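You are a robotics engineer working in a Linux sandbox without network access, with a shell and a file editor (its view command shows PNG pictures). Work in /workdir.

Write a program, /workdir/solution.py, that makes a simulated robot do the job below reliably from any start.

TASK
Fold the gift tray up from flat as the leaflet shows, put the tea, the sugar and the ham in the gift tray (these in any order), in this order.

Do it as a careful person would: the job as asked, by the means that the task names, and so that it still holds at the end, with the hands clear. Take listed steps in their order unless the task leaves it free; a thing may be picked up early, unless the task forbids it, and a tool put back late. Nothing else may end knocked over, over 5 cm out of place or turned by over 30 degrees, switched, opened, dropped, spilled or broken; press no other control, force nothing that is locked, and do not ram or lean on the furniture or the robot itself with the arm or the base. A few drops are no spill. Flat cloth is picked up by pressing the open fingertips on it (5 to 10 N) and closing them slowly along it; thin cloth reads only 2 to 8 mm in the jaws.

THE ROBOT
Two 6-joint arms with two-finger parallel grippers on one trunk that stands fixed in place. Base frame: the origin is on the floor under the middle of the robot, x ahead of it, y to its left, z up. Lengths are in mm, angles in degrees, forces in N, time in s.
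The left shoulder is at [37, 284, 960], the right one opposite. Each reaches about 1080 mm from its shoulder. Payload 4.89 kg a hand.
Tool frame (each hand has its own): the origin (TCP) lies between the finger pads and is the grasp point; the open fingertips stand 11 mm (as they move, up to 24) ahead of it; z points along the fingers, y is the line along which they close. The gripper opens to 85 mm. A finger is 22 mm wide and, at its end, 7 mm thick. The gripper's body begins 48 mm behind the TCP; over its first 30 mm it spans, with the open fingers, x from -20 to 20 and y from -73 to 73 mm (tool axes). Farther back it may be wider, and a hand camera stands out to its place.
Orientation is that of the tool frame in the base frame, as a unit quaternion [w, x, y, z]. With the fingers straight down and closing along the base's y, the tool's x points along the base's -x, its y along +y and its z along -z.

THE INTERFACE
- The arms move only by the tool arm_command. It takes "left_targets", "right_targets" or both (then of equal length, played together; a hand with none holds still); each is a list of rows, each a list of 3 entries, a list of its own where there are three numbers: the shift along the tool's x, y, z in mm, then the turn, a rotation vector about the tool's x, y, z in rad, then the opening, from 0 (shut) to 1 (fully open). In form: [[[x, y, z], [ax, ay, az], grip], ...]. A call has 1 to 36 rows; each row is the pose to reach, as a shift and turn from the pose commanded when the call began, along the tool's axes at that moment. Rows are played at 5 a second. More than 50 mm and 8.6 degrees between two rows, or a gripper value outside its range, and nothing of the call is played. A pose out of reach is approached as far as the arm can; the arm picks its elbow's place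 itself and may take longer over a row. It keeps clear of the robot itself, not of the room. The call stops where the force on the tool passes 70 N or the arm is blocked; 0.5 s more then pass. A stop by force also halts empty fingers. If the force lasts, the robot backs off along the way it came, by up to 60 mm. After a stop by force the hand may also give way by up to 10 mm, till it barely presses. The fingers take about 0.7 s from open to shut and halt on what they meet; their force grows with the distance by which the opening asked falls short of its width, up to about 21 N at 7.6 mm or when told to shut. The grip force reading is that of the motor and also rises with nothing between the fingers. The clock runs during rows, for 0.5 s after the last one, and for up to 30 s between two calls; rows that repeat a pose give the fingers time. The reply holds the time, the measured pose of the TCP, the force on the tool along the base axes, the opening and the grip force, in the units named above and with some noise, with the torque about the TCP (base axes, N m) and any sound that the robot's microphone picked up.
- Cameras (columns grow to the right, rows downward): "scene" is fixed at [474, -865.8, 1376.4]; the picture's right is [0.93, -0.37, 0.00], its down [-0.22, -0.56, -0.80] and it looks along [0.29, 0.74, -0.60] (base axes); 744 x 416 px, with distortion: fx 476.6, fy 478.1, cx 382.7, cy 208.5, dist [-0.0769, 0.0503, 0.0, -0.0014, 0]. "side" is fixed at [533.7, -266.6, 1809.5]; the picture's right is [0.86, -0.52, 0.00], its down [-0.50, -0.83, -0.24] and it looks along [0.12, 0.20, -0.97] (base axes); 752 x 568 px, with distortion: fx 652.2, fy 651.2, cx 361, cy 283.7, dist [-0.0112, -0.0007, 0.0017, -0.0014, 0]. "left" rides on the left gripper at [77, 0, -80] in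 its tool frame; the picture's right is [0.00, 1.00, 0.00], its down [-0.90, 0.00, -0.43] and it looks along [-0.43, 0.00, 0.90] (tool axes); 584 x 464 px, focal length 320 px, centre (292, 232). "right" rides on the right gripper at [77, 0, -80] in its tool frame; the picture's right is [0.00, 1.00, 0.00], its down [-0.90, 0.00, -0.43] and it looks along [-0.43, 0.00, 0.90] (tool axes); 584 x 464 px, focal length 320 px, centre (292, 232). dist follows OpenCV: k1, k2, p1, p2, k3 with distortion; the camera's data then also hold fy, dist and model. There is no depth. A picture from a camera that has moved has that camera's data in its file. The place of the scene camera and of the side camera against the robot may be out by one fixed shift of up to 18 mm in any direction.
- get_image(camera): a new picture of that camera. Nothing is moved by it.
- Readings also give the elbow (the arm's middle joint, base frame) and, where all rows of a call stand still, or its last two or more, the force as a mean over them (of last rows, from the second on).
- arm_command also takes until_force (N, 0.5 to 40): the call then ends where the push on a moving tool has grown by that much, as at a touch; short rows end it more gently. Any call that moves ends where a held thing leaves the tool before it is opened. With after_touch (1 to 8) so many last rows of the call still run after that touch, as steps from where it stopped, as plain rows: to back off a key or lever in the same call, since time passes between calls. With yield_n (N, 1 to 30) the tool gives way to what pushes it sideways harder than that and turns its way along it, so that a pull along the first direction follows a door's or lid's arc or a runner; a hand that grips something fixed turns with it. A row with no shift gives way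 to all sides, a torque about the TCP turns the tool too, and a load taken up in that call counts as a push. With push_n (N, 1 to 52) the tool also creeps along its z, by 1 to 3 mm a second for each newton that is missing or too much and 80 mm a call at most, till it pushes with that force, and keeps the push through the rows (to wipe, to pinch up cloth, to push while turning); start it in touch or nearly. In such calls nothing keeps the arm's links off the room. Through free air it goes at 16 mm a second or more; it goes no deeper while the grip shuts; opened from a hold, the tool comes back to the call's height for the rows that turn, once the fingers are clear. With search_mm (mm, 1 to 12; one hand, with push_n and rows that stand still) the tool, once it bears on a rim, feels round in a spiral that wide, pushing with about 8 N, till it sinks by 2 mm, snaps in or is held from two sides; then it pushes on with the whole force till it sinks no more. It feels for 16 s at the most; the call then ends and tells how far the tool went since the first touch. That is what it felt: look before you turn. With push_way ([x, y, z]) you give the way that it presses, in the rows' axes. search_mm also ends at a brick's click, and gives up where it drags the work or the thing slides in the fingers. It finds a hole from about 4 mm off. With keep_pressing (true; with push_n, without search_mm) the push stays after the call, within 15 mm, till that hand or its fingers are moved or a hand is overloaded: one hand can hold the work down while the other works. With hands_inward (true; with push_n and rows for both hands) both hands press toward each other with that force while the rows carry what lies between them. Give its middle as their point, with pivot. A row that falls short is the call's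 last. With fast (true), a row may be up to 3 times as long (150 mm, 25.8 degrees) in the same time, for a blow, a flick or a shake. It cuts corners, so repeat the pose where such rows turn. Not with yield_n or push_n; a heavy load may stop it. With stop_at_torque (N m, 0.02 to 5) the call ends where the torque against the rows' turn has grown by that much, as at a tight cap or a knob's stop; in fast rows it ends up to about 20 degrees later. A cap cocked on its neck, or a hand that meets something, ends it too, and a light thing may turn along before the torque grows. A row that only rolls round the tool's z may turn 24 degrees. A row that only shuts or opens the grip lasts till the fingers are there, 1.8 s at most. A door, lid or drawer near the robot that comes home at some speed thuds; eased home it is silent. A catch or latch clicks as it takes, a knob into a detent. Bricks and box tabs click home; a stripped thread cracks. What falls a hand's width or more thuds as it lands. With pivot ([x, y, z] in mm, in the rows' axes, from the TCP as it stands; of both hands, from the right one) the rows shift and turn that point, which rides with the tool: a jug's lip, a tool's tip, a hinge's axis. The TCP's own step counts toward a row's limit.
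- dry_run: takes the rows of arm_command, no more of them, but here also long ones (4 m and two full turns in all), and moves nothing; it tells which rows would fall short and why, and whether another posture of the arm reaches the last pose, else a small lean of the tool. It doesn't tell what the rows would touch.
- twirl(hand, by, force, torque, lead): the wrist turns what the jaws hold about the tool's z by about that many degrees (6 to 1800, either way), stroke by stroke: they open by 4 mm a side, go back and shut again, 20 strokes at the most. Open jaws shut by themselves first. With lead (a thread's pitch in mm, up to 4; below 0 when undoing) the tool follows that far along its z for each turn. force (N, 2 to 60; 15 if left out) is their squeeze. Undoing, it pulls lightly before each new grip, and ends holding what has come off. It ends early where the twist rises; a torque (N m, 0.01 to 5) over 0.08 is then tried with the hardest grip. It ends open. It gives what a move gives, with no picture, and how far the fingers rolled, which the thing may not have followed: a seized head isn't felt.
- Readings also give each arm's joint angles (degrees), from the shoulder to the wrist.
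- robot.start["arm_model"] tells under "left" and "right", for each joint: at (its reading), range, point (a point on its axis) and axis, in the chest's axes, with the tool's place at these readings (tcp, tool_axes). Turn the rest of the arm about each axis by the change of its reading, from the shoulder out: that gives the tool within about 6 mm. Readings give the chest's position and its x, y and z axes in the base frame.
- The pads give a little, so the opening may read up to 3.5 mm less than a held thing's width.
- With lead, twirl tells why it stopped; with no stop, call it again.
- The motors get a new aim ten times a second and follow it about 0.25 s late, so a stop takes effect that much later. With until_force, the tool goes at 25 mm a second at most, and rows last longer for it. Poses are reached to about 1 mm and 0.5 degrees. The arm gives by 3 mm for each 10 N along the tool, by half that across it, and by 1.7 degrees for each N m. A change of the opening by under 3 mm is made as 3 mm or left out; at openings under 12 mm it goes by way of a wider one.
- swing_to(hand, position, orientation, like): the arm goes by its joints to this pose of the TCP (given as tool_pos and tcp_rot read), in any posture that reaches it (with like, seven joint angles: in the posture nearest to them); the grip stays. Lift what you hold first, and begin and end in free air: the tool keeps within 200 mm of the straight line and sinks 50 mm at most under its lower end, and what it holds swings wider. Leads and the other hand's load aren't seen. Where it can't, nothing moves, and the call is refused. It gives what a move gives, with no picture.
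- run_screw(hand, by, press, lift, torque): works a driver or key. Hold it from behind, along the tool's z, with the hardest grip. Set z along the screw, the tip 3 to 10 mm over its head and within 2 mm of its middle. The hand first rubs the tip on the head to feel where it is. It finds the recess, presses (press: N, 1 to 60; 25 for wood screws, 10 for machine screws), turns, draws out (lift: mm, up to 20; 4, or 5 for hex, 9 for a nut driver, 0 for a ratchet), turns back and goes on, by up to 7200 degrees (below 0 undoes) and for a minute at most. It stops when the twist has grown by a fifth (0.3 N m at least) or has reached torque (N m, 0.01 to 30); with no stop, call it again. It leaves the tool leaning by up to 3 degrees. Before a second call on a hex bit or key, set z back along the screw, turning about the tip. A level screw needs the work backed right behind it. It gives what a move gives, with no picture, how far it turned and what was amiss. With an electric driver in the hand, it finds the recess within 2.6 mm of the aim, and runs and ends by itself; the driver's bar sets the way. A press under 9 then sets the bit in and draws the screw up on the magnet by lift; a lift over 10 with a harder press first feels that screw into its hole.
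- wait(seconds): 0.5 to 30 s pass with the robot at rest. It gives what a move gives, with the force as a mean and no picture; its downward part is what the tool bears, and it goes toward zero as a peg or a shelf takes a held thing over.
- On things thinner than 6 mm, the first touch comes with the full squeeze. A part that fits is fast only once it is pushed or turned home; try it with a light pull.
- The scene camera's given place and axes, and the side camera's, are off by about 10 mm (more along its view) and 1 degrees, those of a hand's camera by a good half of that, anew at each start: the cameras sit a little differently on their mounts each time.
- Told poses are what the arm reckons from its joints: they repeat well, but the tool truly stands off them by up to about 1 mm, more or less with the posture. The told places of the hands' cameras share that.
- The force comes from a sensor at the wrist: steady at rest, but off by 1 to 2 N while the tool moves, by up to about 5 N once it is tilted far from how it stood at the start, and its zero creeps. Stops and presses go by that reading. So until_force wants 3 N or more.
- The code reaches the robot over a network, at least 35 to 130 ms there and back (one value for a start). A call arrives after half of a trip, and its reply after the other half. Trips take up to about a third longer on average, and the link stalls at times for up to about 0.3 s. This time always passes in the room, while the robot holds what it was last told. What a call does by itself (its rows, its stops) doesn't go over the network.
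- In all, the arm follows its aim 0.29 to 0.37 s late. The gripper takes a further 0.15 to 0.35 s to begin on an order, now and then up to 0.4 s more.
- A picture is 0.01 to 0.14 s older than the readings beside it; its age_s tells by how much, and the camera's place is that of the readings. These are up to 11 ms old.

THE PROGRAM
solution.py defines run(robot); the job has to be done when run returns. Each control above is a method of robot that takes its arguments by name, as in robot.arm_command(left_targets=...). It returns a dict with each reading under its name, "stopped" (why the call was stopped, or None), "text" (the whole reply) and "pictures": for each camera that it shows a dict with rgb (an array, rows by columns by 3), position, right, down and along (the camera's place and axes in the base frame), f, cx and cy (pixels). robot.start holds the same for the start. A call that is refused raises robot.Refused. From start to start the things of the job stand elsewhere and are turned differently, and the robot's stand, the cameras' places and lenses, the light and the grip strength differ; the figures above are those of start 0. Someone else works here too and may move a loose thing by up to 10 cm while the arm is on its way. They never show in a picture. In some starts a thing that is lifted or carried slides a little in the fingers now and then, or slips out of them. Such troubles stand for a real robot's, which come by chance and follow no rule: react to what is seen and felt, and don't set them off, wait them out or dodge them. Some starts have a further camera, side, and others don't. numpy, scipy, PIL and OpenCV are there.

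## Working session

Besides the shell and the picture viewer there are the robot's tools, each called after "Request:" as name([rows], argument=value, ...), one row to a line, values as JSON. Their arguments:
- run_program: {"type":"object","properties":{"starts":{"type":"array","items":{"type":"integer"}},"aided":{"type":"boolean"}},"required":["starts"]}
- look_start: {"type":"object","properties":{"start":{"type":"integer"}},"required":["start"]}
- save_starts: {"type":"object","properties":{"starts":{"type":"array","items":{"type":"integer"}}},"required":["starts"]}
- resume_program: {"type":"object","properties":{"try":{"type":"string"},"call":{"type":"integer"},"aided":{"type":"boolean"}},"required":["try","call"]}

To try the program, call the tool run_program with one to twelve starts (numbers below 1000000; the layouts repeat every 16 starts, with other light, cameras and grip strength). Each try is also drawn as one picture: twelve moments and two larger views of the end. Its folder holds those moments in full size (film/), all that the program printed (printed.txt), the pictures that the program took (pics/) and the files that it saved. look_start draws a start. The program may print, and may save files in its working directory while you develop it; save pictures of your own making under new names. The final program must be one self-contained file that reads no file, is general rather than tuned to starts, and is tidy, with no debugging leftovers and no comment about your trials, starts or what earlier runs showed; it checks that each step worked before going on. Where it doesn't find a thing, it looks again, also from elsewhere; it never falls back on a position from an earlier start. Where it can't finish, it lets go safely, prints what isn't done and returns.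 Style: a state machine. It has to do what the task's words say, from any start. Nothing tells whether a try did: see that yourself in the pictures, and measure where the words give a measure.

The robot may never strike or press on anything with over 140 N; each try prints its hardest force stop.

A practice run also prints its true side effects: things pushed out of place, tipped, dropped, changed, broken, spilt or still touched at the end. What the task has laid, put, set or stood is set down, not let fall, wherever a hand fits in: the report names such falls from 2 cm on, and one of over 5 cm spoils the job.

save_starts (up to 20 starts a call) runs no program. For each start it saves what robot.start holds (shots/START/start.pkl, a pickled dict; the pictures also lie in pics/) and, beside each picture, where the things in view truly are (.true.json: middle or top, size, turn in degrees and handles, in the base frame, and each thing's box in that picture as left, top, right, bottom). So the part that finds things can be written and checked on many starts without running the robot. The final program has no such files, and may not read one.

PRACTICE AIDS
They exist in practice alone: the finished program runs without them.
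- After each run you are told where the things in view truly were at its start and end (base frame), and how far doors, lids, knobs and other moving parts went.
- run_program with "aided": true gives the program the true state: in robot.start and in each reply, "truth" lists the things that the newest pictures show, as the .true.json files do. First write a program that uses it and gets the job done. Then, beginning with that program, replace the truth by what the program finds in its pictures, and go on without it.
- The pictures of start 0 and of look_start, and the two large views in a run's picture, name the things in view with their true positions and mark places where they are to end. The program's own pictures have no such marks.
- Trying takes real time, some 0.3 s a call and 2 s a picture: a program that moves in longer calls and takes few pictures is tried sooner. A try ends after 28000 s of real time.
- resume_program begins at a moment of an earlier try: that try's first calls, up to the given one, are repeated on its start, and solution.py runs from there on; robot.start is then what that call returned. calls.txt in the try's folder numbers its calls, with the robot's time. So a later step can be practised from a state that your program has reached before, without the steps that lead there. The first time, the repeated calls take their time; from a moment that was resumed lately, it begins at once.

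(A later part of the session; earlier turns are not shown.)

```bash
cd /workdir; ls runs | tail -12; ls runs/058_start90013 runs/058_start90013/pics; cat runs/058_start90013/calls.txt | head -140
```

```text
054_start1023
055_start1017
056_start1017
057_start1017
058_start204
058_start314164
058_start482119
058_start55560
058_start650010
058_start7321
058_start871233
058_start90013
runs/058_start90013:
calls.txt
film
film.png
pics
printed.txt
solution.py

runs/058_start90013/pics:
000_left.json
000_left.png
000_right.json
000_right.png
000_scene.json
000_scene.png
000_side.json
000_side.png
002_left.json
002_left.png
003_right.json
003_right.png
005_left.json
005_left.png
006_right.json
006_right.png
010_right.json
010_right.png
013_right.json
013_right.png
022_right.json
022_right.png
025_right.json
025_right.png
028_right.json
028_right.png
032_right.json
032_right.png
037_left.json
037_left.png
040_left.json
040_left.png
042_left.json
042_left.png
046_left.json
046_left.png
050_left.json
050_left.png
051_right.json
051_right.png
053_left.json
053_left.png
054_right.json
054_right.png
058_right.json
058_right.png
067_left.json
067_left.png
068_right.json
068_right.png
076_right.json
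076_right.png
078_right.json
078_right.png
082_left.json
082_left.png
085_right.json
085_right.png
089_left.json
089_left.png
094_right.json
094_right.png
097_left.json
097_left.png
101_right.json
101_right.png
105_left.json
105_left.png
108_right.json
108_right.png
112_left.json
112_left.png
115_right.json
115_right.png
119_left.json
119_left.png
123_right.json
123_right.png
126_left.json
126_left.png
130_right.json
130_right.png
134_left.json
134_left.png
137_right.json
137_right.png
141_left.json
141_left.png
144_right.json
144_right.png
148_left.json
148_left.png
151_right.json
151_right.png
1 1.7 s arm_command
2 2.0 s get_image
3 2.2 s get_image
4 4.8 s arm_command
5 4.9 s get_image
6 5.0 s get_image
7 8.8 s arm_command
8 11.6 s arm_command
9 11.7 s get_image
10 16.2 s arm_command
11 16.3 s get_image
12 21.3 s arm_command
13 26.0 s arm_command
14 28.3 s arm_command
15 30.0 s arm_command
16 32.0 s arm_command
17 33.3 s arm_command
18 33.4 s get_image
19 37.6 s arm_command
20 37.7 s get_image
21 42.0 s arm_command
22 42.1 s get_image
23 44.7 s arm_command
24 47.2 s arm_command
25 47.3 s get_image
26 52.1 s arm_command
27 53.0 s arm_command
28 56.2 s arm_command
29 56.3 s get_image
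30 60.2 s arm_command
31 60.3 s get_image
32 64.4 s arm_command
33 64.5 s get_image
34 66.9 s arm_command
35 69.5 s arm_command
36 69.5 s get_image
37 74.0 s arm_command
38 75.0 s arm_command
39 75.1 s get_image
40 75.2 s get_image
41 77.8 s arm_command
42 77.9 s get_image
43 78.0 s get_image
44 81.6 s arm_command
45 84.5 s arm_command
46 84.7 s get_image
47 88.0 s arm_command
48 91.5 s arm_command
49 92.5 s arm_command
50 95.5 s arm_command
51 98.6 s arm_command
52 99.9 s arm_command
53 100.0 s get_image
54 100.1 s get_image
55 107.5 s arm_command
56 109.4 s arm_command
57 110.3 s arm_command
58 112.7 s arm_command
59 114.6 s arm_command
60 114.7 s get_image
61 116.3 s arm_command
62 116.4 s get_image
63 119.6 s arm_command
64 121.7 s arm_command
65 121.8 s get_image
66 123.7 s arm_command
67 126.6 s arm_command
68 126.7 s get_image
69 129.8 s arm_command
70 132.7 s arm_command
71 132.7 s get_image
72 135.6 s arm_command
73 136.5 s arm_command
74 140.2 s arm_command
75 140.2 s get_image
76 144.3 s arm_command
77 146.3 s arm_command
78 146.4 s get_image
79 148.4 s arm_command
80 152.0 s arm_command
81 152.1 s get_image
82 156.2 s arm_command
83 158.1 s arm_command
84 158.2 s get_image
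85 160.2 s arm_command
86 163.8 s arm_command
87 164.0 s get_image
88 167.2 s arm_command
89 169.1 s arm_command
90 169.2 s get_image
91 171.1 s arm_command
92 173.9 s arm_command
93 173.9 s get_image
94 178.0 s arm_command
95 180.8 s arm_command
96 180.9 s get_image
97 183.7 s arm_command
98 187.4 s arm_command
99 187.5 s get_image
100 191.5 s arm_command
101 194.4 s arm_command
102 194.4 s get_image
103 197.3 s arm_command
104 200.9 s arm_command
105 201.0 s get_image
106 205.0 s arm_command
107 207.8 s arm_command
108 207.9 s get_image
109 210.8 s arm_command
110 214.4 s arm_command
111 214.5 s get_image
112 218.6 s arm_command
113 220.7 s arm_command
114 220.8 s get_image
115 222.7 s arm_command
116 226.3 s arm_command
117 226.6 s get_image
118 230.7 s arm_command
119 232.6 s arm_command
120 232.7 s get_image
121 234.7 s arm_command
122 237.6 s arm_command
123 237.6 s get_image
124 241.1 s arm_command
125 242.0 s arm_command
```

```bash
cd /workdir; wc -l dev/p/*.py solution.py; cat dev/p/d_job.py
```

```text
   158 dev/p/a_head.py
   124 dev/p/b_arms.py
   381 dev/p/c_eyes.py
   733 dev/p/d_job.py
    18 dev/p/t_gather.py
    16 dev/p/x_drop.py
    13 dev/p/x_dry.py
    23 dev/p/x_map.py
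    10 dev/p/x_plant.py
    18 dev/p/x_shift.py
     8 dev/p/x_short.py
     6 dev/p/x_show.py
     1 dev/p/x_stop.py
    12 dev/p/x_t.py
    13 dev/p/x_t2.py
    17 dev/p/x_tuck.py
     1 dev/p/y_res.py
    81 dev/p/z_dbg.py
  1396 solution.py
  3029 total
# -------------------------------------------------------------------------------- the job

TRAVEL_HEIGHT = 135.0      # of the fingertips over the table
OVERHANG_INSET = 88.0      # of the tray's middle from the edge, while a flap overhangs
TURNING_INSET = 110.0
PACKING_INSET = 135.0
END_YAW = 28.0             # turns an end flap's corner out over the edge
OVER_WALLS = 70.0          # lift of the goods on their way into the tray
FINGER_ROOM = 70.0         # that the open jaws need around the middle of a thing
LIFT_LEAN = 25.0           # of the fingers that get under a flap
CREASE_ANGLE = 152.0       # card springs back to about three fifths of its fold
MAX_VISITS = {"inspect": 80, "pack": 12, "carry": 14, "clear": 10, "slide": 9, "roll": 8}
USUAL_MAX_VISITS = 6


def clearance(tray, point):
    """How far a point lies outside the flat blank's outline."""
    u, v = tray.local(point)
    return -cv2.pointPolygonTest(BLANK_OUTLINE.astype(np.float32), (float(u), float(v)), True)


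def distance(a, b):
    return np.linalg.norm((a - b)[:2])


class Job:
    """The state machine: each state is a method that returns the name of the next one."""

    def __init__(self, robot):
        self.robot = robot
        self.arms = Arms(robot)
        self.mount = {}
        self.height = None
        self.edge = None
        self.bench_u = None
        self.survey_pictures = []
        self.tray = None
        self.folds = None
        self.move = None
        self.end = None
        self.locked = set()
        self.goods = {}
        self.packed = set()
        self.dropped = set()
        self.held = None
        self.holder = None
        self.visits = Counter()

    def run(self, state="survey"):
        while state != "done":
            self.visits[state] += 1
            if self.visits[state] > MAX_VISITS.get(state, USUAL_MAX_VISITS):
                print(f"Giving up at the step '{state}'.")
                break
            try:
                state = getattr(self, state)()
            except (Setback, ValueError, self.robot.Refused) as trouble:
                print(f"Setback at the step '{state}': {trouble}")
                self.let_go()
                state = "survey" if self.tray is None else "calibrate" if len(self.mount) < 2 else "inspect"
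        self.let_go()
        self.report(state == "done")

    def report(self, finished):
        if finished:
            print("The gift tray is folded, and the tea, the sugar and the ham are in it.")
            return
        if len(self.locked) < 2:
            print("Not done: the gift tray isn't fully folded.")
        for name in GOODS:
            if name not in self.packed:
                print(f"Not done: the {name} isn't in the gift tray.")

    # ---- getting about

    def lift_clear(self, *hands):
        rise = {hand: self.height + TRAVEL_HEIGHT - self.arms.tips(hand)[2] for hand in hands}
        paths = {hand: [raised(self.arms.aim[hand], by)] for hand, by in rise.items() if by > 5}
        if paths:
            self.arms.fly(paths, step=25.0)

    def travel(self, **goals):
        """Takes hands up, across and down to poses in free air."""
        self.lift_clear(*goals)
        paths = {}
        for hand, goal in goals.items():
            now = self.arms.aim[hand]
            tips = goal.position + tip_reach(goal.opening) * goal.axes[:, 2]
            over = raised(goal, max(0.0, self.height + TRAVEL_HEIGHT - tips[2]))
            paths[hand] = [over, goal] if over.position[2] > goal.position[2] else [goal]
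            if abs(yaw_of(now) - yaw_of(goal)) > 120:
                halfway = Pose((now.position + over.position) / 2, upright(0), goal.opening)
                paths[hand].insert(0, halfway)
        self.arms.fly(paths)

    def withdraw(self, *hands):
        """Takes hands out of the way, each to its own side."""
        goals = {}
        for hand in hands:
            y = SIDE[hand] * max(SIDE[hand] * self.tray.origin[1] + 340, 260)
            goal = tips_at(np.array([max(self.edge.origin[0], 500), y, self.height + 190]), upright(0))
            low = self.arms.tips(hand)[2] < self.height + 120
            if low or distance(self.arms.position(hand), goal.position) > 60:
                goals[hand] = goal
        if goals:
            self.travel(**goals)

    def let_go(self):
        """Puts back or releases whatever is held, and takes both hands clear."""
        try:
            for hand in HANDS:
                self.arms.take_aim_from_readings(hand)
            if self.held:
                self.put_back()
            # The hand that holds the tray down goes last, so that the other can't lift it.
            for hand in sorted(HANDS, key=lambda hand: hand == self.holder):
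                if self.arms.width(hand) > 1.5:
                    self.arms.set_opening(hand, min(self.arms.width(hand) + 9, FULL_OPENING))
                if self.tray is not None:
                    self.lift_clear(hand)
            if self.tray is not None:
                self.withdraw(*HANDS)
        except (Setback, self.robot.Refused) as trouble:
            print(f"The hands couldn't get fully clear: {trouble}")

    def put_back(self):
        """Sets what is held down where it was taken from."""
        (hand, grip), self.held = self.held, None
        aim = self.arms.aim[hand]
        if self.arms.width(hand) < grip.opening + 1.5:
            return
        if distance(aim.position, grip.position) > 20:
            rise = max(0.0, grip.position[2] + OVER_WALLS - aim.position[2])
            self.arms.go(hand, [raised(aim, rise), raised(grip, OVER_WALLS)], step=25.0, turn=6.0)
        self.arms.touch(hand, raised(grip, -5), force=3.5)

    def nearer_hand(self, point):
        return min(HANDS, key=lambda hand: distance(point, ARM_BASE[hand]))

    # ---- looking

    def picture(self, hand):
        data = self.robot.get_image(camera=hand)["pictures"][hand]
        return Picture(data, self.mount.get(hand, np.zeros(6)))

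    def look_at(self, hand, point, height, yaw):
        """A picture from that height, with the point in the half that the fingers leave free."""
        axes = upright(yaw)
        camera = point + height * (Z + 0.18 * axes[:, 0])
        self.travel(**{hand: within_reach(hand, Pose(camera - axes @ CAMERA_OFFSET, axes, 0.0), point)})
        return self.picture(hand)

    def see_tray(self, hand, picture):
        if len(self.locked) == 2:
            return follow_folded_tray(picture, self.tray)
        return (find_tray if hand in self.mount else find_tray_uncalibrated)(picture, self.tray.origin)

    def look_at_tray(self):
        """Finds the tray from straight above, following it if it has been moved."""
        for attempt in range(5):
            hand = self.nearer_hand(self.tray.origin)
            self.withdraw(OTHER[hand])
            picture = self.look_at(hand, self.tray.origin, 330, self.tray.yaw)
            expected, found = self.tray, self.see_tray(hand, picture)
            if found is None:
                self.scan(wide=attempt > 0)
                middle = find_card(self.survey_pictures, self.table_grid(4.0))
                found = expected if middle is None else Frame(middle, 0.0)
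            elif found.near(expected, 18, 12):
                self.tray = found
                return picture
            self.tray = found
        raise Setback("the tray isn't to be seen")

    def table_grid(self, cell):
        return Grid([750.0, 0.0, self.height], 750, cell)

    def scan(self, wide=False):
        """Pictures of the whole table from high up."""
        if self.height is not None:
            self.lift_clear(*HANDS)
        spots = [(500, 230), (690, 250)] + [(600, 480), (480, 150)] * wide
        self.survey_pictures = []
        for x, y in spots:
            self.arms.fly({hand: [Pose(np.array([x, SIDE[hand] * y, 1130.0]), upright(0), 0.0)]
                           for hand in HANDS})
            self.survey_pictures += [self.picture(hand) for hand in HANDS]

    def note_goods(self, pictures, grid, names=tuple(GOODS)):
        """Updates the places of those goods that show on the table; returns their names."""
        seen = set()
        for name in names:
            found = [(misfit, frame) for picture in pictures for misfit, frame in find_goods(picture, name, grid)
                     if stands_on_table(picture, name, frame) or self.in_tray(frame.origin)]
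            if found:
                self.goods[name] = min(found, key=lambda item: item[0])[1]
                seen.add(name)
        return seen

    # ---- states: getting ready

    def survey(self):
        """Finds the table, its front edge, the blank and the goods."""
        self.scan(wide=self.visits["survey"] > 1)
        self.height = table_height(self.survey_pictures)
        if self.height is None:
            raise Setback("no blank is to be seen")
        middle = find_card(self.survey_pictures, self.table_grid(4.0))
        self.edge = find_edge(self.survey_pictures, self.table_grid(3.0))
        if middle is None or self.edge is None:
            raise Setback("the blank or the table's edge isn't to be seen")
        self.tray = Frame(middle, 0.0)
        return "calibrate"

    def calibrate(self):
        """Feels the table's height, and measures the hand cameras' mounts on the blank."""
        self.look_at_tray()
        first = self.nearer_hand(self.tray.origin)
        if not self.mount:
            self.feel_height(first)
        for hand in (first, OTHER[first]):
            if hand in self.mount:
                continue
            self.withdraw(OTHER[hand])
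            views = []
            for height, yaw in ((330, 0), (240, -70), (210, 0), (240, 70)):
                picture = self.look_at(hand, self.tray.origin, height, yaw)
                frame = self.see_tray(hand, picture)
                if frame is not None:
                    self.tray = Frame(frame.origin, self.tray.yaw + wrap(frame.yaw - self.tray.yaw, 180))
                    views.append((picture, trace_gold(picture, self.tray, 4)))
            mount = fit_mount(views, self.tray) if len(views) >= 3 else None
            if mount is None:
                raise Setback("the views of the blank disagree")
            self.mount[hand] = mount
        self.scan()
        self.edge = find_edge(self.survey_pictures, self.table_grid(3.0)) or self.edge
        if len(self.note_goods(self.survey_pictures, self.table_grid(2.0))) < len(GOODS):
            self.scan(wide=True)
            self.note_goods(self.survey_pictures, self.table_grid(2.0))
        return "inspect"

    def feel_height(self, hand):
        spot = self.tray.origin
        pose = within_reach(hand, tips_at(spot, upright(0)), spot)
        self.withdraw(OTHER[hand])
        self.travel(**{hand: raised(pose, 55)})
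        if not any(self.arms.touch(hand, raised(pose, -depth)) for depth in (-8, 8, 24, 40)):
            raise Setback("the table isn't felt where it was seen")
        self.height = self.arms.tips(hand)[2] - CARD
        for frame in (self.tray, self.edge):
            frame.origin[2] = self.height

    def bench(self, inset, yaw=0.0):
        """The place at the table's edge where the tray is worked on."""
        return Frame(self.edge.at(self.bench_u, -inset), self.edge.yaw + yaw)

    def sweep(self):
        """The frames that the blank still has to pass through."""
        frames = [self.bench(inset, yaw) for inset in (OVERHANG_INSET, TURNING_INSET) for yaw in range(0, 180, 10)]
        goal = frames[-1].origin
        return frames + [self.tray.toward(goal, share, 0.0) for share in np.linspace(0, 1, 12)]

    def in_the_way(self):
        frames = self.sweep()
        return [name for name, good in self.goods.items()
                if min(clearance(frame, good.origin) for frame in frames)
                < min(radius(name) + 12, clearance(self.tray, good.origin) - 2)]

    def choose_bench(self):
        """Picks the place along the edge from which the fewest goods have to be moved."""
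        costs = {}
        for self.bench_u in range(-60, 61, 10):
            costs[self.bench_u] = 100 * len(self.in_the_way()) + abs(self.bench_u)
        self.bench_u = min(costs, key=costs.get)

    def inspect(self):
        """Measures the tray's place and folds, and chooses what to do next."""
        picture = self.look_at_tray()
        self.folds = walls, ears, ends = measure_folds(picture, self.tray)
        self.locked = {end for end in self.locked if ends[end][0] == "rolled"}
        if len(self.locked) == 2:
            return self.next_packing_step(picture)
        self.note_goods([picture], Grid(self.tray.origin, 330, 1.5))
        if self.bench_u is None:
            self.choose_bench()
        flat_ends = [end for end in (1, -1) if ends[end][0] == "flat"]
        if flat_ends and self.in_the_way():
            return "clear"

        ears_out = [key for key, angle in ears.items() if angle < 40]
        uncreased = [side for side in (FRONT, BACK)
                     if walls[side] < (78 if len(ears_out) == 4 else 45)]
        if uncreased:
            bench = self.bench(OVERHANG_INSET)
            if max(walls.values()) < 45:
                return "long_wall" if self.lies_at(bench) else "slide"
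            if uncreased[0] == BACK:
                return self.by_way_of(bench, "long_wall", half_turn=True)
            return self.by_way_of(bench, "long_wall")
        if ears_out:
            self.end = ears_out[0][0]
            return self.by_way_of(self.bench(OVERHANG_INSET), "ears")
        if flat_ends:
            self.end = flat_ends[0]
            return self.by_way_of(self.bench(TURNING_INSET, self.end * END_YAW), "outer_wall")
        self.end = next(end for end in (1, -1) if end not in self.locked)
        return self.by_way_of(self.bench(PACKING_INSET), "roll")

    def lies_at(self, goal):
        u, v = goal.local(self.tray.origin)
        return abs(u) < 25 and abs(v) < 9 and abs(wrap(self.tray.yaw - goal.yaw, 180)) < 5

    def by_way_of(self, goal, state, half_turn=False):
        """That state if the tray lies at the goal, else the state that carries it there."""
        if self.lies_at(goal) and not half_turn:
            return state
        turn = wrap(goal.yaw - self.tray.yaw, 180)
        self.move = goal, turn - half_turn * np.copysign(180, turn)
        return "carry"

    def clear(self):
        """Sets one of the goods aside, out of the blank's way."""
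        name = self.in_the_way()[0]
        hand = self.locate(name)
< truncated lines 346-455 >
...ething is in the way at the table's edge")

    def long_wall(self):
        """Lifts the overhanging long wall, and creases it far enough to stay upright."""
        hand = "left"
        tray = self.hold_base(hand)

        def nail(v, z, lean=LIFT_LEAN):
            return nail_at(tray.at(60 * SIDE[hand], v, z), leaning(tray.yaw, tray.V, lean))

        def behind_wall(angle):
            lean, reach = np.interp(angle, [96, 135], [LIFT_LEAN, 18]), np.interp(angle, [96, 130], [42, 47])
            return nail(BASE_V + reach * cos(angle) + CARD / 2 * sin(angle),
                        CARD / 2 + reach * sin(angle) - CARD / 2 * cos(angle), lean)

        def felt_angle():
            point = self.arms.tips(hand) - FINGER_HALF_WIDTH * self.arms.axes(hand)[:, 0]
            return bearing([tray.local(point)[1] - BASE_V, point[2] - self.height - CARD / 2]) - 2

        self.get_under(hand, nail(132, -30), nail(109, -30))
        self.arms.go(hand, [behind_wall(angle) for angle in range(0, 151, 10)], step=7.0)
        for angle in range(156, 181, 3):
            self.arms.go(hand, [behind_wall(angle)] * 2)
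            if felt_angle() > CREASE_ANGLE - 2 or np.linalg.norm(self.arms.force(hand)) > 30:
                break
        self.arms.wait(8)
        self.arms.go(hand, [behind_wall(angle) for angle in range(150, 74, -15)] + [nail(110, 70)], step=15.0)
        return "inspect"

    def ears(self):
        """Folds the ears of one end in, well past square, so that they stay about square."""
        end, hand = self.end, HAND[self.end]
        tray = self.hold_base(hand)
        axes = leaning(tray.yaw, end * tray.U, 5)

        def behind_ear(side, angle, gap=14.0, height=22.0):
            return tips_at(tray.at(end * (EAR_U + 38 * cos(angle) + gap * sin(angle)),
                                   side * (BASE_V + 2 - 38 * sin(angle) + gap * cos(angle)), height), axes)

        for side in (FRONT, BACK):
            if self.folds.ears[end, side] < 40:
                self.travel(**{hand: behind_ear(side, -40, gap=28.0)})
                self.arms.go(hand, [behind_ear(side, angle) for angle in np.linspace(-30, CREASE_ANGLE, 14)],
                             step=9.0)
                self.arms.wait(6)
                self.arms.go(hand, [behind_ear(side, angle) for angle in (125, 100, 75, 55)], step=15.0)
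        return "inspect"

    def outer_wall(self):
        """Lifts an end flap by its overhanging side, till the outer wall stands against the ears."""
        end, hand = self.end, HAND[self.end]
        tray = self.hold_base(hand)

        def behind_flap(angle, v=50.0):
            u, z = BASE_U + 95 * cos(angle) + 9 * sin(angle), 95 * sin(angle) - 30 * cos(angle)
            return nail_at(tray.at(end * u, v, z), leaning(tray.yaw, tray.V, LIFT_LEAN))

        self.get_under(hand, behind_flap(0, v=73.0), behind_flap(0))
        self.arms.go(hand, [behind_flap(angle) for angle in [*range(10, 101, 10), *[100] * 6]], step=9.0)
        self.arms.go(hand, [behind_flap(angle) for angle in range(90, 29, -15)] + [behind_flap(30, v=80.0)],
                     step=15.0)
        return "inspect"

    def jaws(self, inner, outer):
        """The pose that has the two fingertips at these places (u, z) of the end that is worked on."""
        tray = self.tray
        across = np.subtract(outer, inner)
        u, z = np.add(outer, inner) / 2
        return tips_at(tray.at(self.end * u, 0, z), leaning(tray.yaw, self.end * tray.U, -bearing(across)),
                       np.hypot(*across))

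    def astride(self, u, z, opening):
        """The upright pose that has the inner fingertip at (u, z)."""
        return self.jaws((u, z), (u + opening, z))

    def roll(self):
        """Rolls an end flap over the ears and down inside, and presses its tabs into the slots."""
        hand = HAND[self.end]
        self.hold_base(hand)
        self.arms.clicks = 0
        take_flap = {"raised": self.bend_flap, "loose": self.gather_flap, "rolled": self.straddle_flap}
        take_flap[self.folds.ends[self.end][0]](hand)
        tucked = any(self.tuck_flap(hand, tilt) for tilt in (10, 14, 18))
        self.squeeze(hand, [self.astride(98, 7, 13)] * tucked + [self.astride(90, 10, 30)])
        self.arms.fly({hand: [self.astride(90, 80, 30)]}, step=20.0)
        if not tucked:
            raise Setback("the inner wall won't go against the ears")
        self.press_tabs(hand)
        return "inspect"

    def bend_flap(self, hand):
        """Pushes a straight flap upright, and bends it down over the ears."""
        self.travel(**{hand: self.astride(235, 55, 70)})
        self.arms.go(hand, [self.astride(120 + 117 * cos(angle), 117 * sin(angle) - 15, 70)
                            for angle in range(40, 91, 10)], step=10.0)
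        arc = [(105 + 40 * cos(angle) + 2 * sin(angle), 58 + 40 * sin(angle) - 2 * cos(angle))
               for angle in range(100, 176, 15)]
        self.arms.go(hand, [self.astride(u, z, 70) for u, z in arc], step=6.0)
        creasing = (65, 55, 65), (66, 47, 55), (70, 40, 48), (75, 33, 40), (80, 26, 35)
        self.squeeze(hand, [self.astride(*point) for point in creasing])
        # A well creased wall top is what later pushes the tabs into the slots.
        self.arms.wait(6)

    def gather_flap(self, hand):
        """Takes a flap that has sprung back into an arch between the jaws, and bends it down again."""
        self.travel(**{hand: self.jaws((106, 115), (175, 67))})
        if self.arms.go(hand, [self.jaws((76, 72), (145, 24))], step=5.0, until_force=6):
            raise Setback("the fingers met the flap")
        self.arms.go(hand, [self.jaws((42, 72), (111, 24))], step=4.0)
        inner, outer = [(55, 63), (63, 54), (66, 47), (70, 40)], [(111, 24), (112, 26), (113, 28), (114, 31)]
        self.squeeze(hand, [*map(self.jaws, inner, outer), self.astride(75, 33, 40)])

    def straddle_flap(self, hand):
        """Takes a flap that is rolled, but not locked, between the jaws."""
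        self.travel(**{hand: self.astride(70, 80, 55)})
        if self.arms.go(hand, [self.astride(70, 20, 55)], step=5.0, until_force=6):
            raise Setback("the fingers met the flap")

    def tuck_flap(self, hand, tilt):
        """Pinches the inner wall against the ears and draws it down; returns whether it got there.

        The jaws are tilted so that the inner finger rises as it shuts: its friction then
        lifts the tabs over the base instead of jamming them on it.
        """
        def pinch(u, z, angle):
            outer = BASE_U + CARD / 2 + 40 * sin(angle)
            return self.jaws((u, z), (outer, z + (outer - u) * sin(angle) / cos(angle)))

        self.squeeze(hand, [pinch(80, 16, tilt / 2)] + [pinch(u, 9, tilt) for u in range(80, 101, 4)]
                     + [pinch(101, 9, tilt / 2), pinch(101, 10, 0)])
        if self.arms.width(hand) > 13:
            return False
        self.squeeze(hand, [self.astride(104.5, 10, 0), self.astride(104.5, 5, 0)])
        return True

    def squeeze(self, hand, path):
        """Plays a path with pauses in which the fingers catch up with the arm."""
        self.arms.go(hand, [pose for pose in path for _ in range(3)], step=4.0)

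    def press_tabs(self, hand):
        """Presses on the double wall; it is locked if its tabs have clicked or it sinks to its full depth."""
        seated = tips_at(self.tray.at(self.end * 102, 0, WALL + CARD / 2), upright(self.tray.yaw))
        self.arms.fly({hand: [raised(seated, 22)]})
        if not self.arms.touch(hand, raised(seated, -3)) or self.arms.position(hand)[2] > seated.position[2] + 7:
            raise Setback("the end wall hasn't stayed rolled")
        self.arms.press(hand, 22, rows=6)
        if self.arms.position(hand)[2] < seated.position[2] + 1.5 or self.arms.clicks >= 2:
            self.locked.add(self.end)
        self.arms.fly({hand: [raised(seated, 22)]})

    # ---- states: packing

    def next_packing_step(self, picture):
        self.packed |= {name for name in GOODS.keys() - self.dropped if shows_in_tray(picture, name, self.tray)}
        return "done" if len(self.packed) == len(GOODS) else "pack"

    def gap_to_tray(self, point):
        """How far a point lies outside the folded tray's walls."""
        u, v = self.tray.local(point)
        return max(abs(u) - BASE_U, abs(v) - BASE_V)

    def in_tray(self, point):
        return len(self.locked) == 2 and self.gap_to_tray(point) < -10

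    def pack(self):
        """Puts the next of the goods in its place in the tray; one that fell in is set down anew."""
        name = next(name for name in GOODS if name not in self.packed)
        fell = name in self.dropped
        self.dropped.discard(name)
        hand = self.locate(name)
        found_at = self.goods[name].origin
        if self.in_tray(found_at) and not fell:
            self.packed.add(name)
            return "inspect"
        if not self.in_tray(found_at) and self.gap_to_tray(found_at) < FINGER_ROOM:
            return self.make_room(found_at)
        grip = self.pick_up(name, hand)
        taken_from = self.goods[name].origin
        u, v = GOODS[name].place

        def bringing_to(spot):
            pose = swung(grip, taken_from, spin(Z, self.tray.yaw - bearing(grip.axes[:, 1]) + 90))
            return pose._replace(position=pose.position + spot - taken_from)

        # It travels low, and rises only as it nears the tray.
        share = max(0.0, 1 - 190 / distance(taken_from, self.tray.origin))
        near = grip._replace(position=grip.position + share * (self.tray.origin - taken_from))
        self.bring(name, hand, [raised(near, 35), raised(near, OVER_WALLS)])
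        for _ in range(3):
            expected, over = self.tray, self.tray.at(u, 0, CARD + OVER_WALLS)
            self.bring(name, hand, [bringing_to(over)])
            picture = self.picture(hand)
            found = self.see_tray(hand, picture)
            if found is None:
                raise Setback("the tray isn't under the hand")
            if found.near(expected, 10, 5):
                break
            self.tray = found
        else:
            raise Setback("the tray doesn't lie still")
        seen = find_goods(picture, name, Grid(over, 90, 1.0))
        slip = min(seen, key=lambda item: item[0])[1].origin - over if seen else np.zeros(3)
        spot = self.tray.at(u, v, CARD) - slip
        self.bring(name, hand, [bringing_to(spot + OVER_WALLS * Z)])
        self.set_down(name, hand, bringing_to(spot))
        self.goods[name] = Frame(self.tray.at(u, v), 0.0)
        return "inspect"

    def make_room(self, point):
        """Has the tray slid away from a thing that lies too near it for the fingers."""
        away = self.tray.origin - point
        u, v = self.edge.local(self.tray.origin + FINGER_ROOM * away / np.linalg.norm(away))
        self.move = Frame(self.edge.at(u, min(v, -OVERHANG_INSET)), self.tray.yaw), 0.0
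        return "carry"

    def locate(self, name):
        """Finds one of the goods from close by; returns the hand that is over it."""
        for attempt in range(5):
            if name in self.goods:
                expected = self.goods[name]
                hand = self.nearer_hand(expected.origin)
                self.withdraw(OTHER[hand])
                picture = self.look_at(hand, expected.origin, 250, 0.0)
                if self.note_goods([picture], Grid(expected.origin, 220, 1.0), [name]):
                    if distance(self.goods[name].origin, expected.origin) < 30:
                        return hand
                    continue
            self.scan(wide=attempt > 0)
            self.note_goods(self.survey_pictures, self.table_grid(2.0), [name])
        raise Setback(f"the {name} isn't to be seen")

    def grip_pose(self, name, hand):
        good, kind = self.goods[name], GOODS[name]
        if is_round(name) and self.in_tray(good.origin):
            yaw = self.tray.yaw
        elif is_round(name):
            others = [other.origin for other in self.goods.values() if other is not good]

            def crowding(yaw):
                fingers = [Frame(good.origin, yaw).at(side * 45, 0) for side in (1, -1)]
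                room = min([distance(finger, other) for finger in fingers for other in others] + [85])
                return abs(yaw) / 20 - room

            yaw = min(range(-75, 91, 15), key=crowding)
        else:
            yaw = wrap(good.yaw + 90 * (kind.span == kind.size[1]), 180)
        pose = tips_at(good.origin + 6 * Z, upright(yaw), kind.span)
        return within_reach(hand, pose, good.origin + 6 * Z, pose.axes[:, 1])

    def pick_up(self, name, hand):
        """Grips one of the goods and lifts it a little; returns the pose in which it was taken."""
        width = GOODS[name].span
        opening = min(width + (10 if self.in_tray(self.goods[name].origin) else 24), FULL_OPENING)
        for _ in range(3):
            expected = self.goods[name]
            hover = raised(self.grip_pose(name, hand), 40)._replace(opening=opening)
            high = self.arms.tips(hand)[2] > self.height + 80
            if high or distance(self.arms.position(hand), hover.position) > 15:
                self.travel(**{hand: hover})
            if not self.note_goods([self.picture(hand)], Grid(expected.origin, 160, 1.0), [name]):
                raise Setback(f"the {name} is no longer there")
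            if self.goods[name].near(expected, 12, 180 if is_round(name) else 12):
                break
        else:
            raise Setback(f"the {name} doesn't lie still")
        grip = self.grip_pose(name, hand)
        self.arms.go(hand, [raised(grip, 30)._replace(opening=opening)])
        if self.arms.go(hand, [grip._replace(opening=opening)], step=4.0, until_force=4):
            raise Setback(f"the fingers met something beside the {name}")
        self.arms.set_opening(hand, width - 6)
        grip = grip._replace(opening=width - 6)
        self.held = hand, grip
        self.bring(name, hand, [raised(grip, 35)])
        return grip

    def bring(self, name, hand, path):
        """Moves what is held along a path, checking the hold before and after."""
        for poses in ([], path):
            if poses:
                self.arms.go(hand, poses, step=25.0, turn=6.0)
            if abs(self.arms.width(hand) - GOODS[name].span + 1) > 4:
                self.held = None
                self.dropped.add(name)
                raise Setback(f"the {name} isn't held")

    def set_down(self, name, hand, pose):
        met = self.arms.touch(hand, raised(pose, -5), force=3.5)
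        self.bring(name, hand, [])
        if not met:
            raise Setback(f"the {name} met no ground")
        if self.arms.position(hand)[2] > pose.position[2] + 12:
            raise Setback(f"the {name} met something on the way down")
        self.arms.set_opening(hand, GOODS[name].span + 7)
        self.held = None
        self.lift_clear(hand)


def run(robot):
    Job(robot).run()
```

```bash
cd /workdir; sed -n 340,460p dev/p/d_job.py
```

```text
        bare = np.any([is_table(picture.sample(grid.points)) for picture in self.survey_pictures], axis=0)
        bare |= np.linalg.norm(grid.points - here, axis=-1) < radius(name) + 25
        bare = cv2.morphologyEx(bare.astype(np.uint8), cv2.MORPH_CLOSE, disc(2))
        spots = grid.points[::3, ::3][cv2.erode(bare, disc((radius(name) + 35) / grid.cell))[::3, ::3] > 0]
        frames = self.sweep()
        others = [good.origin for other, good in self.goods.items() if other != name]
        for spot in sorted(spots, key=lambda spot: distance(spot, here)):
            if (420 < distance(spot, ARM_BASE[hand]) < 860
                    and distance(spot, self.arms.position(OTHER[hand])) > 250
                    and all(distance(spot, other) > 120 for other in others)
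                    and all(clearance(frame, spot) > radius(name) + 35 for frame in frames)):
                return spot
        raise Setback(f"there is no free place for the {name}")

    def slide(self):
        """Slides and turns the flat blank to the table's edge, under both hands' fingertips."""
        tray, goal = self.tray, self.bench(OVERHANG_INSET)
        turn = wrap(goal.yaw - tray.yaw, 180)
        # The fingertips keep off the slots: they bear on the end flaps, or for a wide turn on the long walls.
        skew, reach = (min(abs(turn) / 2, 15), 122) if abs(turn) < 60 else (45, 105)
        line = Frame(tray.origin, goal.yaw - turn + np.copysign(skew, turn))
        poses = {}
        for hand in HANDS:
            spot = line.at(reach * SIDE[hand], 0, CARD)
            poses[hand] = tips_at(spot, leaning(line.yaw, SIDE[hand] * line.U + line.V / 2, 12))
        self.withdraw(*HANDS)
        self.travel(**{hand: raised(pose, 35) for hand, pose in poses.items()})
        for hand, pose in poses.items():
            self.touch_card(hand, pose)
        self.arms.play({hand: [self.arms.aim[hand]] * 3 for hand in HANDS}, push_n=12, keep_pressing=True)
        if not shows_gold([self.picture(hand) for hand in HANDS], tray):
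            raise Setback("the blank has moved")
        turning = self.bench(TURNING_INSET).origin if abs(turn) > 15 else goal.origin
        stages = [(turning, angle) for angle in np.linspace(0, turn, 2 + int(abs(turn) / 5))]
        stages.append((goal.origin, turn))
        paths = {}
        for hand in HANDS:
            turned = [(place, swung(self.arms.aim[hand], tray.origin, spin(Z, angle))) for place, angle in stages]
            paths[hand] = [pose._replace(position=pose.position + place - tray.origin) for place, pose in turned]
        self.arms.play(paths, step=12.0, turn=5.0, push_n=12, keep_pressing=True)
        self.tray = goal
        self.lift_clear(*HANDS)
        return "inspect"

    def touch_card(self, hand, pose):
        """Comes down on flat card, and checks that it is met at the right height."""
        if not self.arms.touch(hand, raised(pose, -6)) or abs(self.arms.position(hand)[2] - pose.position[2]) > 6:
            raise Setback("the card isn't felt where it was seen")

    def carry(self):
        """Takes the tray by a standing long wall, and slides it to the chosen place and yaw."""
        tray, (goal, turn) = self.tray, self.move
        walls = self.folds.walls
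        side = min((side for side in (BACK, FRONT) if walls[side] > 45), key=walls.get, default=BACK)
        yaw = min((tray.yaw - 90, tray.yaw + 90), key=lambda yaw: max(abs(yaw), abs(yaw + turn)))
        hand = self.nearer_hand(tray.origin)
        grip = tips_at(tray.at(0, side * (BASE_V + 1), 30), upright(yaw))
        self.withdraw(OTHER[hand])
        self.travel(**{hand: raised(grip, 45)._replace(opening=45.0)})
        if self.arms.go(hand, [grip._replace(opening=45.0)], step=5.0, until_force=4):
            raise Setback("the fingers met the wall's edge")
        self.arms.set_opening(hand, 0.0)
        if not 1.0 < self.arms.width(hand) < 6.0:
            raise Setback("the wall isn't between the fingers")
        path = []
        for share in np.linspace(0, 1, 3 + int(abs(turn) / 6))[1:]:
            pose = swung(grip, tray.origin, spin(Z, share * turn))
            path.append(pose._replace(position=pose.position + share * (goal.origin - tray.origin) + 0.5 * Z))
        self.tray = goal
        self.arms.go(hand, path, step=15.0)
        self.arms.set_opening(hand, 40.0)
        return "inspect"

    # ---- states: folding

    def hold_base(self, worker):
        """Has the other hand press the base down, and the worker look where the tray then lies."""
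        self.holder = holder = OTHER[worker]
        tray = self.tray
        self.withdraw(worker)
        pose = tips_at(tray.at(52 * SIDE[holder], -8, CARD), leaning(tray.yaw, SIDE[holder] * tray.U, 9))
        self.travel(**{holder: raised(pose, 75)})
        self.touch_card(holder, pose)
        self.arms.press(holder, 25)
        found = self.see_tray(worker, self.look_at(worker, tray.at(85 * SIDE[worker], 0), 280, tray.yaw))
        if found is None or not found.near(tray, 8, 4):
            raise Setback("the tray has moved")
        self.tray = found
        return found

    def get_under(self, hand, outside, under):
        """Brings the fingertips down beside an overhanging flap, and in below it."""
        self.travel(**{hand: raised(outside, 50)})
        if self.arms.go(hand, [outside, under], step=5.0, until_force=8):
            self.arms.go(hand, [outside._replace(position=outside.position + 15 * self.edge.V)])
            raise Setback("something is in the way at the table's edge")

    def long_wall(self):
        """Lifts the overhanging long wall, and creases it far enough to stay upright."""
        hand = "left"
        tray = self.hold_base(hand)

        def nail(v, z, lean=LIFT_LEAN):
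            return nail_at(tray.at(60 * SIDE[hand], v, z), leaning(tray.yaw, tray.V, lean))

        def behind_wall(angle):
            lean, reach = np.interp(angle, [96, 135], [LIFT_LEAN, 18]), np.interp(angle, [96, 130], [42, 47])
            return nail(BASE_V + reach * cos(angle) + CARD / 2 * sin(angle),
                        CARD / 2 + reach * sin(angle) - CARD / 2 * cos(angle), lean)

        def felt_angle():
            point = self.arms.tips(hand) - FINGER_HALF_WIDTH * self.arms.axes(hand)[:, 0]
            return bearing([tray.local(point)[1] - BASE_V, point[2] - self.height - CARD / 2]) - 2

        self.get_under(hand, nail(132, -30), nail(109, -30))
        self.arms.go(hand, [behind_wall(angle) for angle in range(0, 151, 10)], step=7.0)
        for angle in range(156, 181, 3):
            self.arms.go(hand, [behind_wall(angle)] * 2)
            if felt_angle() > CREASE_ANGLE - 2 or np.linalg.norm(self.arms.force(hand)) > 30:
                break
        self.arms.wait(8)
```

```bash
cd /workdir; cat dev/p/a_head.py dev/p/b_arms.py
```

```text
"""Fold a gift tray from its flat blank, then put the tea, the sugar and the ham in it.

The blank is slid to the table's front edge, so that a finger can get under its flaps.
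One hand holds the base down while the other folds: long walls, ears, outer end walls,
and last the inner end walls, whose tabs are pressed into their slots.  After every step
a hand camera measures the tray, and what it shows chooses the next state.

Lengths are in mm, angles in degrees, forces in N.
"""
from collections import Counter, namedtuple

import cv2
import numpy as np
from scipy.optimize import least_squares
from scipy.spatial.transform import Rotation

X, Y, Z = np.eye(3)
HANDS = ("left", "right")
SIDE = {"left": 1, "right": -1}
HAND = {1: "left", -1: "right"}
OTHER = {"left": "right", "right": "left"}

# The robot.
ARM_BASE = {"left": np.array([60.0, 420.0, 960.0]), "right": np.array([60.0, -420.0, 960.0])}
WRIST_BEHIND_TCP, WRIST_ASIDE, WRIST_LINK, EASY_SPAN = 242.0, 134.0, 100.0, 795.0
FULL_OPENING = 85.0
FINGER_HALF_WIDTH = 11.0
CAMERA_OFFSET = np.array([77.0, 0.0, -80.0])
ROWS_PER_CALL = 36

# The blank, in its own frame: u runs along it, v across it, both from its middle.
CARD = 3.0
BASE_U, BASE_V = 108.0, 66.5
GOLD_U, GOLD_V = 86.3, 53.0
WALL, WALL_TOP, INNER_WALL = 55.0, 7.0, 54.0
EAR_U = 105.0
EAR_OUTLINE = np.array([(0, 2), (62.5, 2), (62.5, 36.5), (38, 50.5), (0, 52.5)])
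BLANK_OUTLINE = np.array([(227, 62), (168, 120), (-168, 120), (-227, 62),
                          (-227, -62), (-168, -120), (168, -120), (227, -62)], float)
FRONT, BACK = 1, -1

# The goods: size (length, width, height), tint and least brightness against the table top,
# the side that the jaws span, and the place (u, v) in the tray.
Kind = namedtuple("Kind", "size tint spread darkest span place")
GOODS = {
    "tea": Kind((88, 50, 21), (0.15, 0.02), (0.075, 0.07), -0.35, 50, (38, 0)),
    "ham": Kind((52, 52, 23), (-0.60, -0.25), (0.38, 0.30), -1.4, 52, (-36, 28)),
    "sugar": Kind((60, 44, 21), (0.42, -0.33), (0.14, 0.17), -1.2, 60, (-33, -30)),
}


class Setback(Exception):
    """A step didn't go as planned; the job looks again and tries anew."""


# ------------------------------------------------------------------------------- geometry

Pose = namedtuple("Pose", "position axes opening")


def cos(angle):
    return np.cos(np.radians(angle))


def sin(angle):
    return np.sin(np.radians(angle))


def heading(angle):
    return np.array([cos(angle), sin(angle), 0.0])


def bearing(vector):
    return np.degrees(np.arctan2(vector[1], vector[0]))


def wrap(angle, period=360.0):
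    return (angle + period / 2) % period - period / 2


def spin(axis, angle):
    return Rotation.from_rotvec(np.radians(angle) * axis / np.linalg.norm(axis)).as_matrix()


def upright(yaw):
    """Tool axes with the fingers straight down; at yaw 0 the camera is on the robot's side."""
    return spin(Z, yaw) @ np.diag([-1.0, 1.0, -1.0])


def leaning(yaw, toward, angle):
    """Upright tool axes, with the wrist then tipped toward a level direction."""
    return spin(np.cross(Z, toward), angle) @ upright(yaw)


def tip_reach(opening):
    """How far the fingertips stand ahead of the TCP."""
    return np.interp(opening, [0, 20, 40, 60, 75, 85], [23.7, 23.7, 22.2, 18.7, 14.6, 10.8])


def tips_at(point, axes, opening=0.0):
    """The pose that has the middle of the fingertips at a point."""
    return Pose(point - tip_reach(opening) * axes[:, 2], axes, opening)


def nail_at(point, axes):
    """The pose that has the shut fingertips' edge, the one away from the camera, at a point."""
    return tips_at(point + FINGER_HALF_WIDTH * axes[:, 0], axes)


def raised(pose, by):
    return pose._replace(position=pose.position + by * Z)


def swung(pose, pivot, rotation):
    return Pose(pivot + rotation @ (pose.position - pivot), rotation @ pose.axes, pose.opening)


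def yaw_of(pose):
    return bearing(-pose.axes[:, 0])


def span(hand, pose):
    """How far the arm's two long links have to stretch for a pose."""
    wrist = pose.position - WRIST_BEHIND_TCP * pose.axes[:, 2] - ARM_BASE[hand]
    return np.hypot(np.sqrt(max(wrist[:2] @ wrist[:2] - WRIST_ASIDE ** 2, 0)) - WRIST_LINK, wrist[2])


def within_reach(hand, pose, pivot, axis=None):
    """The pose, tipped about the pivot toward the arm's base as far as the reach asks."""
    best_axis = np.cross(Z, ARM_BASE[hand] - pivot)
    axis = best_axis if axis is None else np.copysign(1, axis @ best_axis) * axis
    choices = [swung(pose, pivot, spin(axis, angle)) for angle in range(0, 31, 3)]
    return next((choice for choice in choices if span(hand, choice) < EASY_SPAN), choices[-1])


class Frame:
    """A level frame on the table top; at yaw 0, u points to the left and v to the robot."""

    def __init__(self, origin, yaw):
        self.origin = np.array(origin, float)
        self.yaw = yaw
        self.U, self.V = heading(yaw + 90), heading(yaw + 180)

    def at(self, u, v, z=0.0):
        return self.origin + np.multiply.outer(u, self.U) + np.multiply.outer(v, self.V) + z * Z

    def local(self, points):
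        offset = np.asarray(points) - self.origin
        return offset @ self.U, offset @ self.V

    def toward(self, goal, share, turn):
        return Frame(self.origin + share * (goal - self.origin), self.yaw + share * turn)

    def near(self, other, distance, angle):
        return (np.linalg.norm((self.origin - other.origin)[:2]) < distance
                and abs(wrap(self.yaw - other.yaw, 180)) < angle)


# --------------------------------------------------------------------------------- motion

class Arms:
    """Plays paths of poses on one arm or both, and keeps the latest readings."""

    def __init__(self, robot):
        self.robot = robot
        self.reply = robot.start
        self.clicks = 0
        self.aim = {hand: self.measured(hand, min(self.width(hand), FULL_OPENING)) for hand in HANDS}

    def position(self, hand):
        return np.array(self.reply[hand + "_tool_pos"], float)

    def axes(self, hand):
        w, x, y, z = self.reply[hand + "_tcp_rot"]
        return Rotation.from_quat([x, y, z, w]).as_matrix()

    def force(self, hand):
        return np.array(self.reply[hand + "_ft_force"], float)

    def width(self, hand):
        return float(self.reply[hand + "_width"])

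    def measured(self, hand, opening):
        return Pose(self.position(hand), self.axes(hand), opening)

    def tips(self, hand):
        return self.position(hand) + tip_reach(self.width(hand)) * self.axes(hand)[:, 2]

    def take_aim_from_readings(self, hand):
        self.aim[hand] = self.measured(hand, self.aim[hand].opening)

    def subdivide(self, paths, step, turn):
        """Cuts the hands' paths into equally many rows of at most that step and turn."""
        rows = {hand: [] for hand in paths}
        last = {hand: self.aim[hand] for hand in paths}
        for k in range(max(map(len, paths.values()))):
            goal = {hand: path[min(k, len(path) - 1)] for hand, path in paths.items()}
            shift = {hand: goal[hand].position - last[hand].position for hand in paths}
            twist = {hand: Rotation.from_matrix(last[hand].axes.T @ goal[hand].axes).as_rotvec()
                     for hand in paths}
            need = max(max(np.linalg.norm(shift[hand]) / step, np.degrees(np.linalg.norm(twist[hand])) / turn)
                       for hand in paths)
            count = max(1, int(np.ceil(need - 1e-6)))
            for hand in paths:
                for share in np.arange(1, count + 1) / count:
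                    axes = last[hand].axes @ Rotation.from_rotvec(share * twist[hand]).as_matrix()
                    rows[hand].append(Pose(last[hand].position + share * shift[hand], axes, goal[hand].opening))
            last = goal
        return rows

    def targets(self, hand, poses):
        position, axes, _ = self.aim[hand]
        return [[(axes.T @ (pose.position - position)).tolist(),
                 Rotation.from_matrix(axes.T @ pose.axes).as_rotvec().tolist(),
                 float(np.clip(pose.opening / FULL_OPENING, 0, 1))] for pose in poses]

    def play(self, paths, step=40.0, turn=8.0, **options):
        """Plays the paths; returns whether a touch that was asked for ended them."""
        while paths:
            rows = self.subdivide(paths, step, turn)
            batch = {hand: poses[:ROWS_PER_CALL] for hand, poses in rows.items()}
            targets = {hand + "_targets": self.targets(hand, poses) for hand, poses in batch.items()}
            self.reply = self.robot.arm_command(**targets, **options)
            self.clicks += sum(line.count("click") for line in self.reply["text"].splitlines()
                               if line.startswith("heard"))
            stopped = self.reply["stopped"] or ("out of reach" in self.reply["text"] and "a pose is out of reach")
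            for hand, poses in batch.items():
                self.aim[hand] = poses[-1]
                if stopped or "push_n" in options:
                    self.take_aim_from_readings(hand)
            if not stopped:
                played = ROWS_PER_CALL
            elif "until_force" in options and "as much as was asked" in stopped:
                return True
            elif "held thing left" in stopped:
                # Card that slides off the fingers is no trouble, and a hold is checked by its width.
                played = max(1, int(next(word for word in stopped.split() if word.isdigit())) - 1)
            else:
                raise Setback(stopped)
            paths = {hand: poses[played:] for hand, poses in rows.items() if poses[played:]}
        return False

    def go(self, hand, path, **options):
        return self.play({hand: path}, **options)

    def fly(self, paths, step=40.0):
        """Plays paths that end in free air, and makes sure that the hands get there."""
        self.play(paths, step)
        for _ in range(3):
            astray = [hand for hand in paths if self.miss(hand, paths[hand][-1]) > 1.5]
            if not astray:
                return
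            for hand in astray:
                self.take_aim_from_readings(hand)
            self.play({hand: paths[hand][-1:] for hand in astray}, step)
        if any(self.miss(hand, paths[hand][-1]) > 4 for hand in paths):
            for hand in paths:
                self.take_aim_from_readings(hand)
            raise Setback("a pose is out of reach")

    def miss(self, hand, pose):
        twist = Rotation.from_matrix(self.axes(hand).T @ pose.axes).magnitude()
        return max(np.linalg.norm(self.position(hand) - pose.position), 1.5 * np.degrees(twist))

    def set_opening(self, hand, opening):
        self.go(hand, [self.aim[hand]._replace(opening=opening)] * 2)

    def touch(self, hand, pose, force=4.0):
        """Comes down to a pose, ever more slowly; returns whether something was met."""
        room = self.aim[hand].position[2] - pose.position[2]
        return self.go(hand, [raised(pose, by) for by in range(16, -1, -2) if by < room], step=5.0,
                       until_force=force)

    def press(self, hand, force, rows=4):
        """Presses straight down, and keeps pressing till that hand moves again."""
        self.go(hand, [self.aim[hand]] * rows, push_n=force, keep_pressing=True,
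                push_way=(self.aim[hand].axes.T @ -Z).tolist())

    def wait(self, seconds):
        self.reply = self.robot.wait(seconds=seconds)
```

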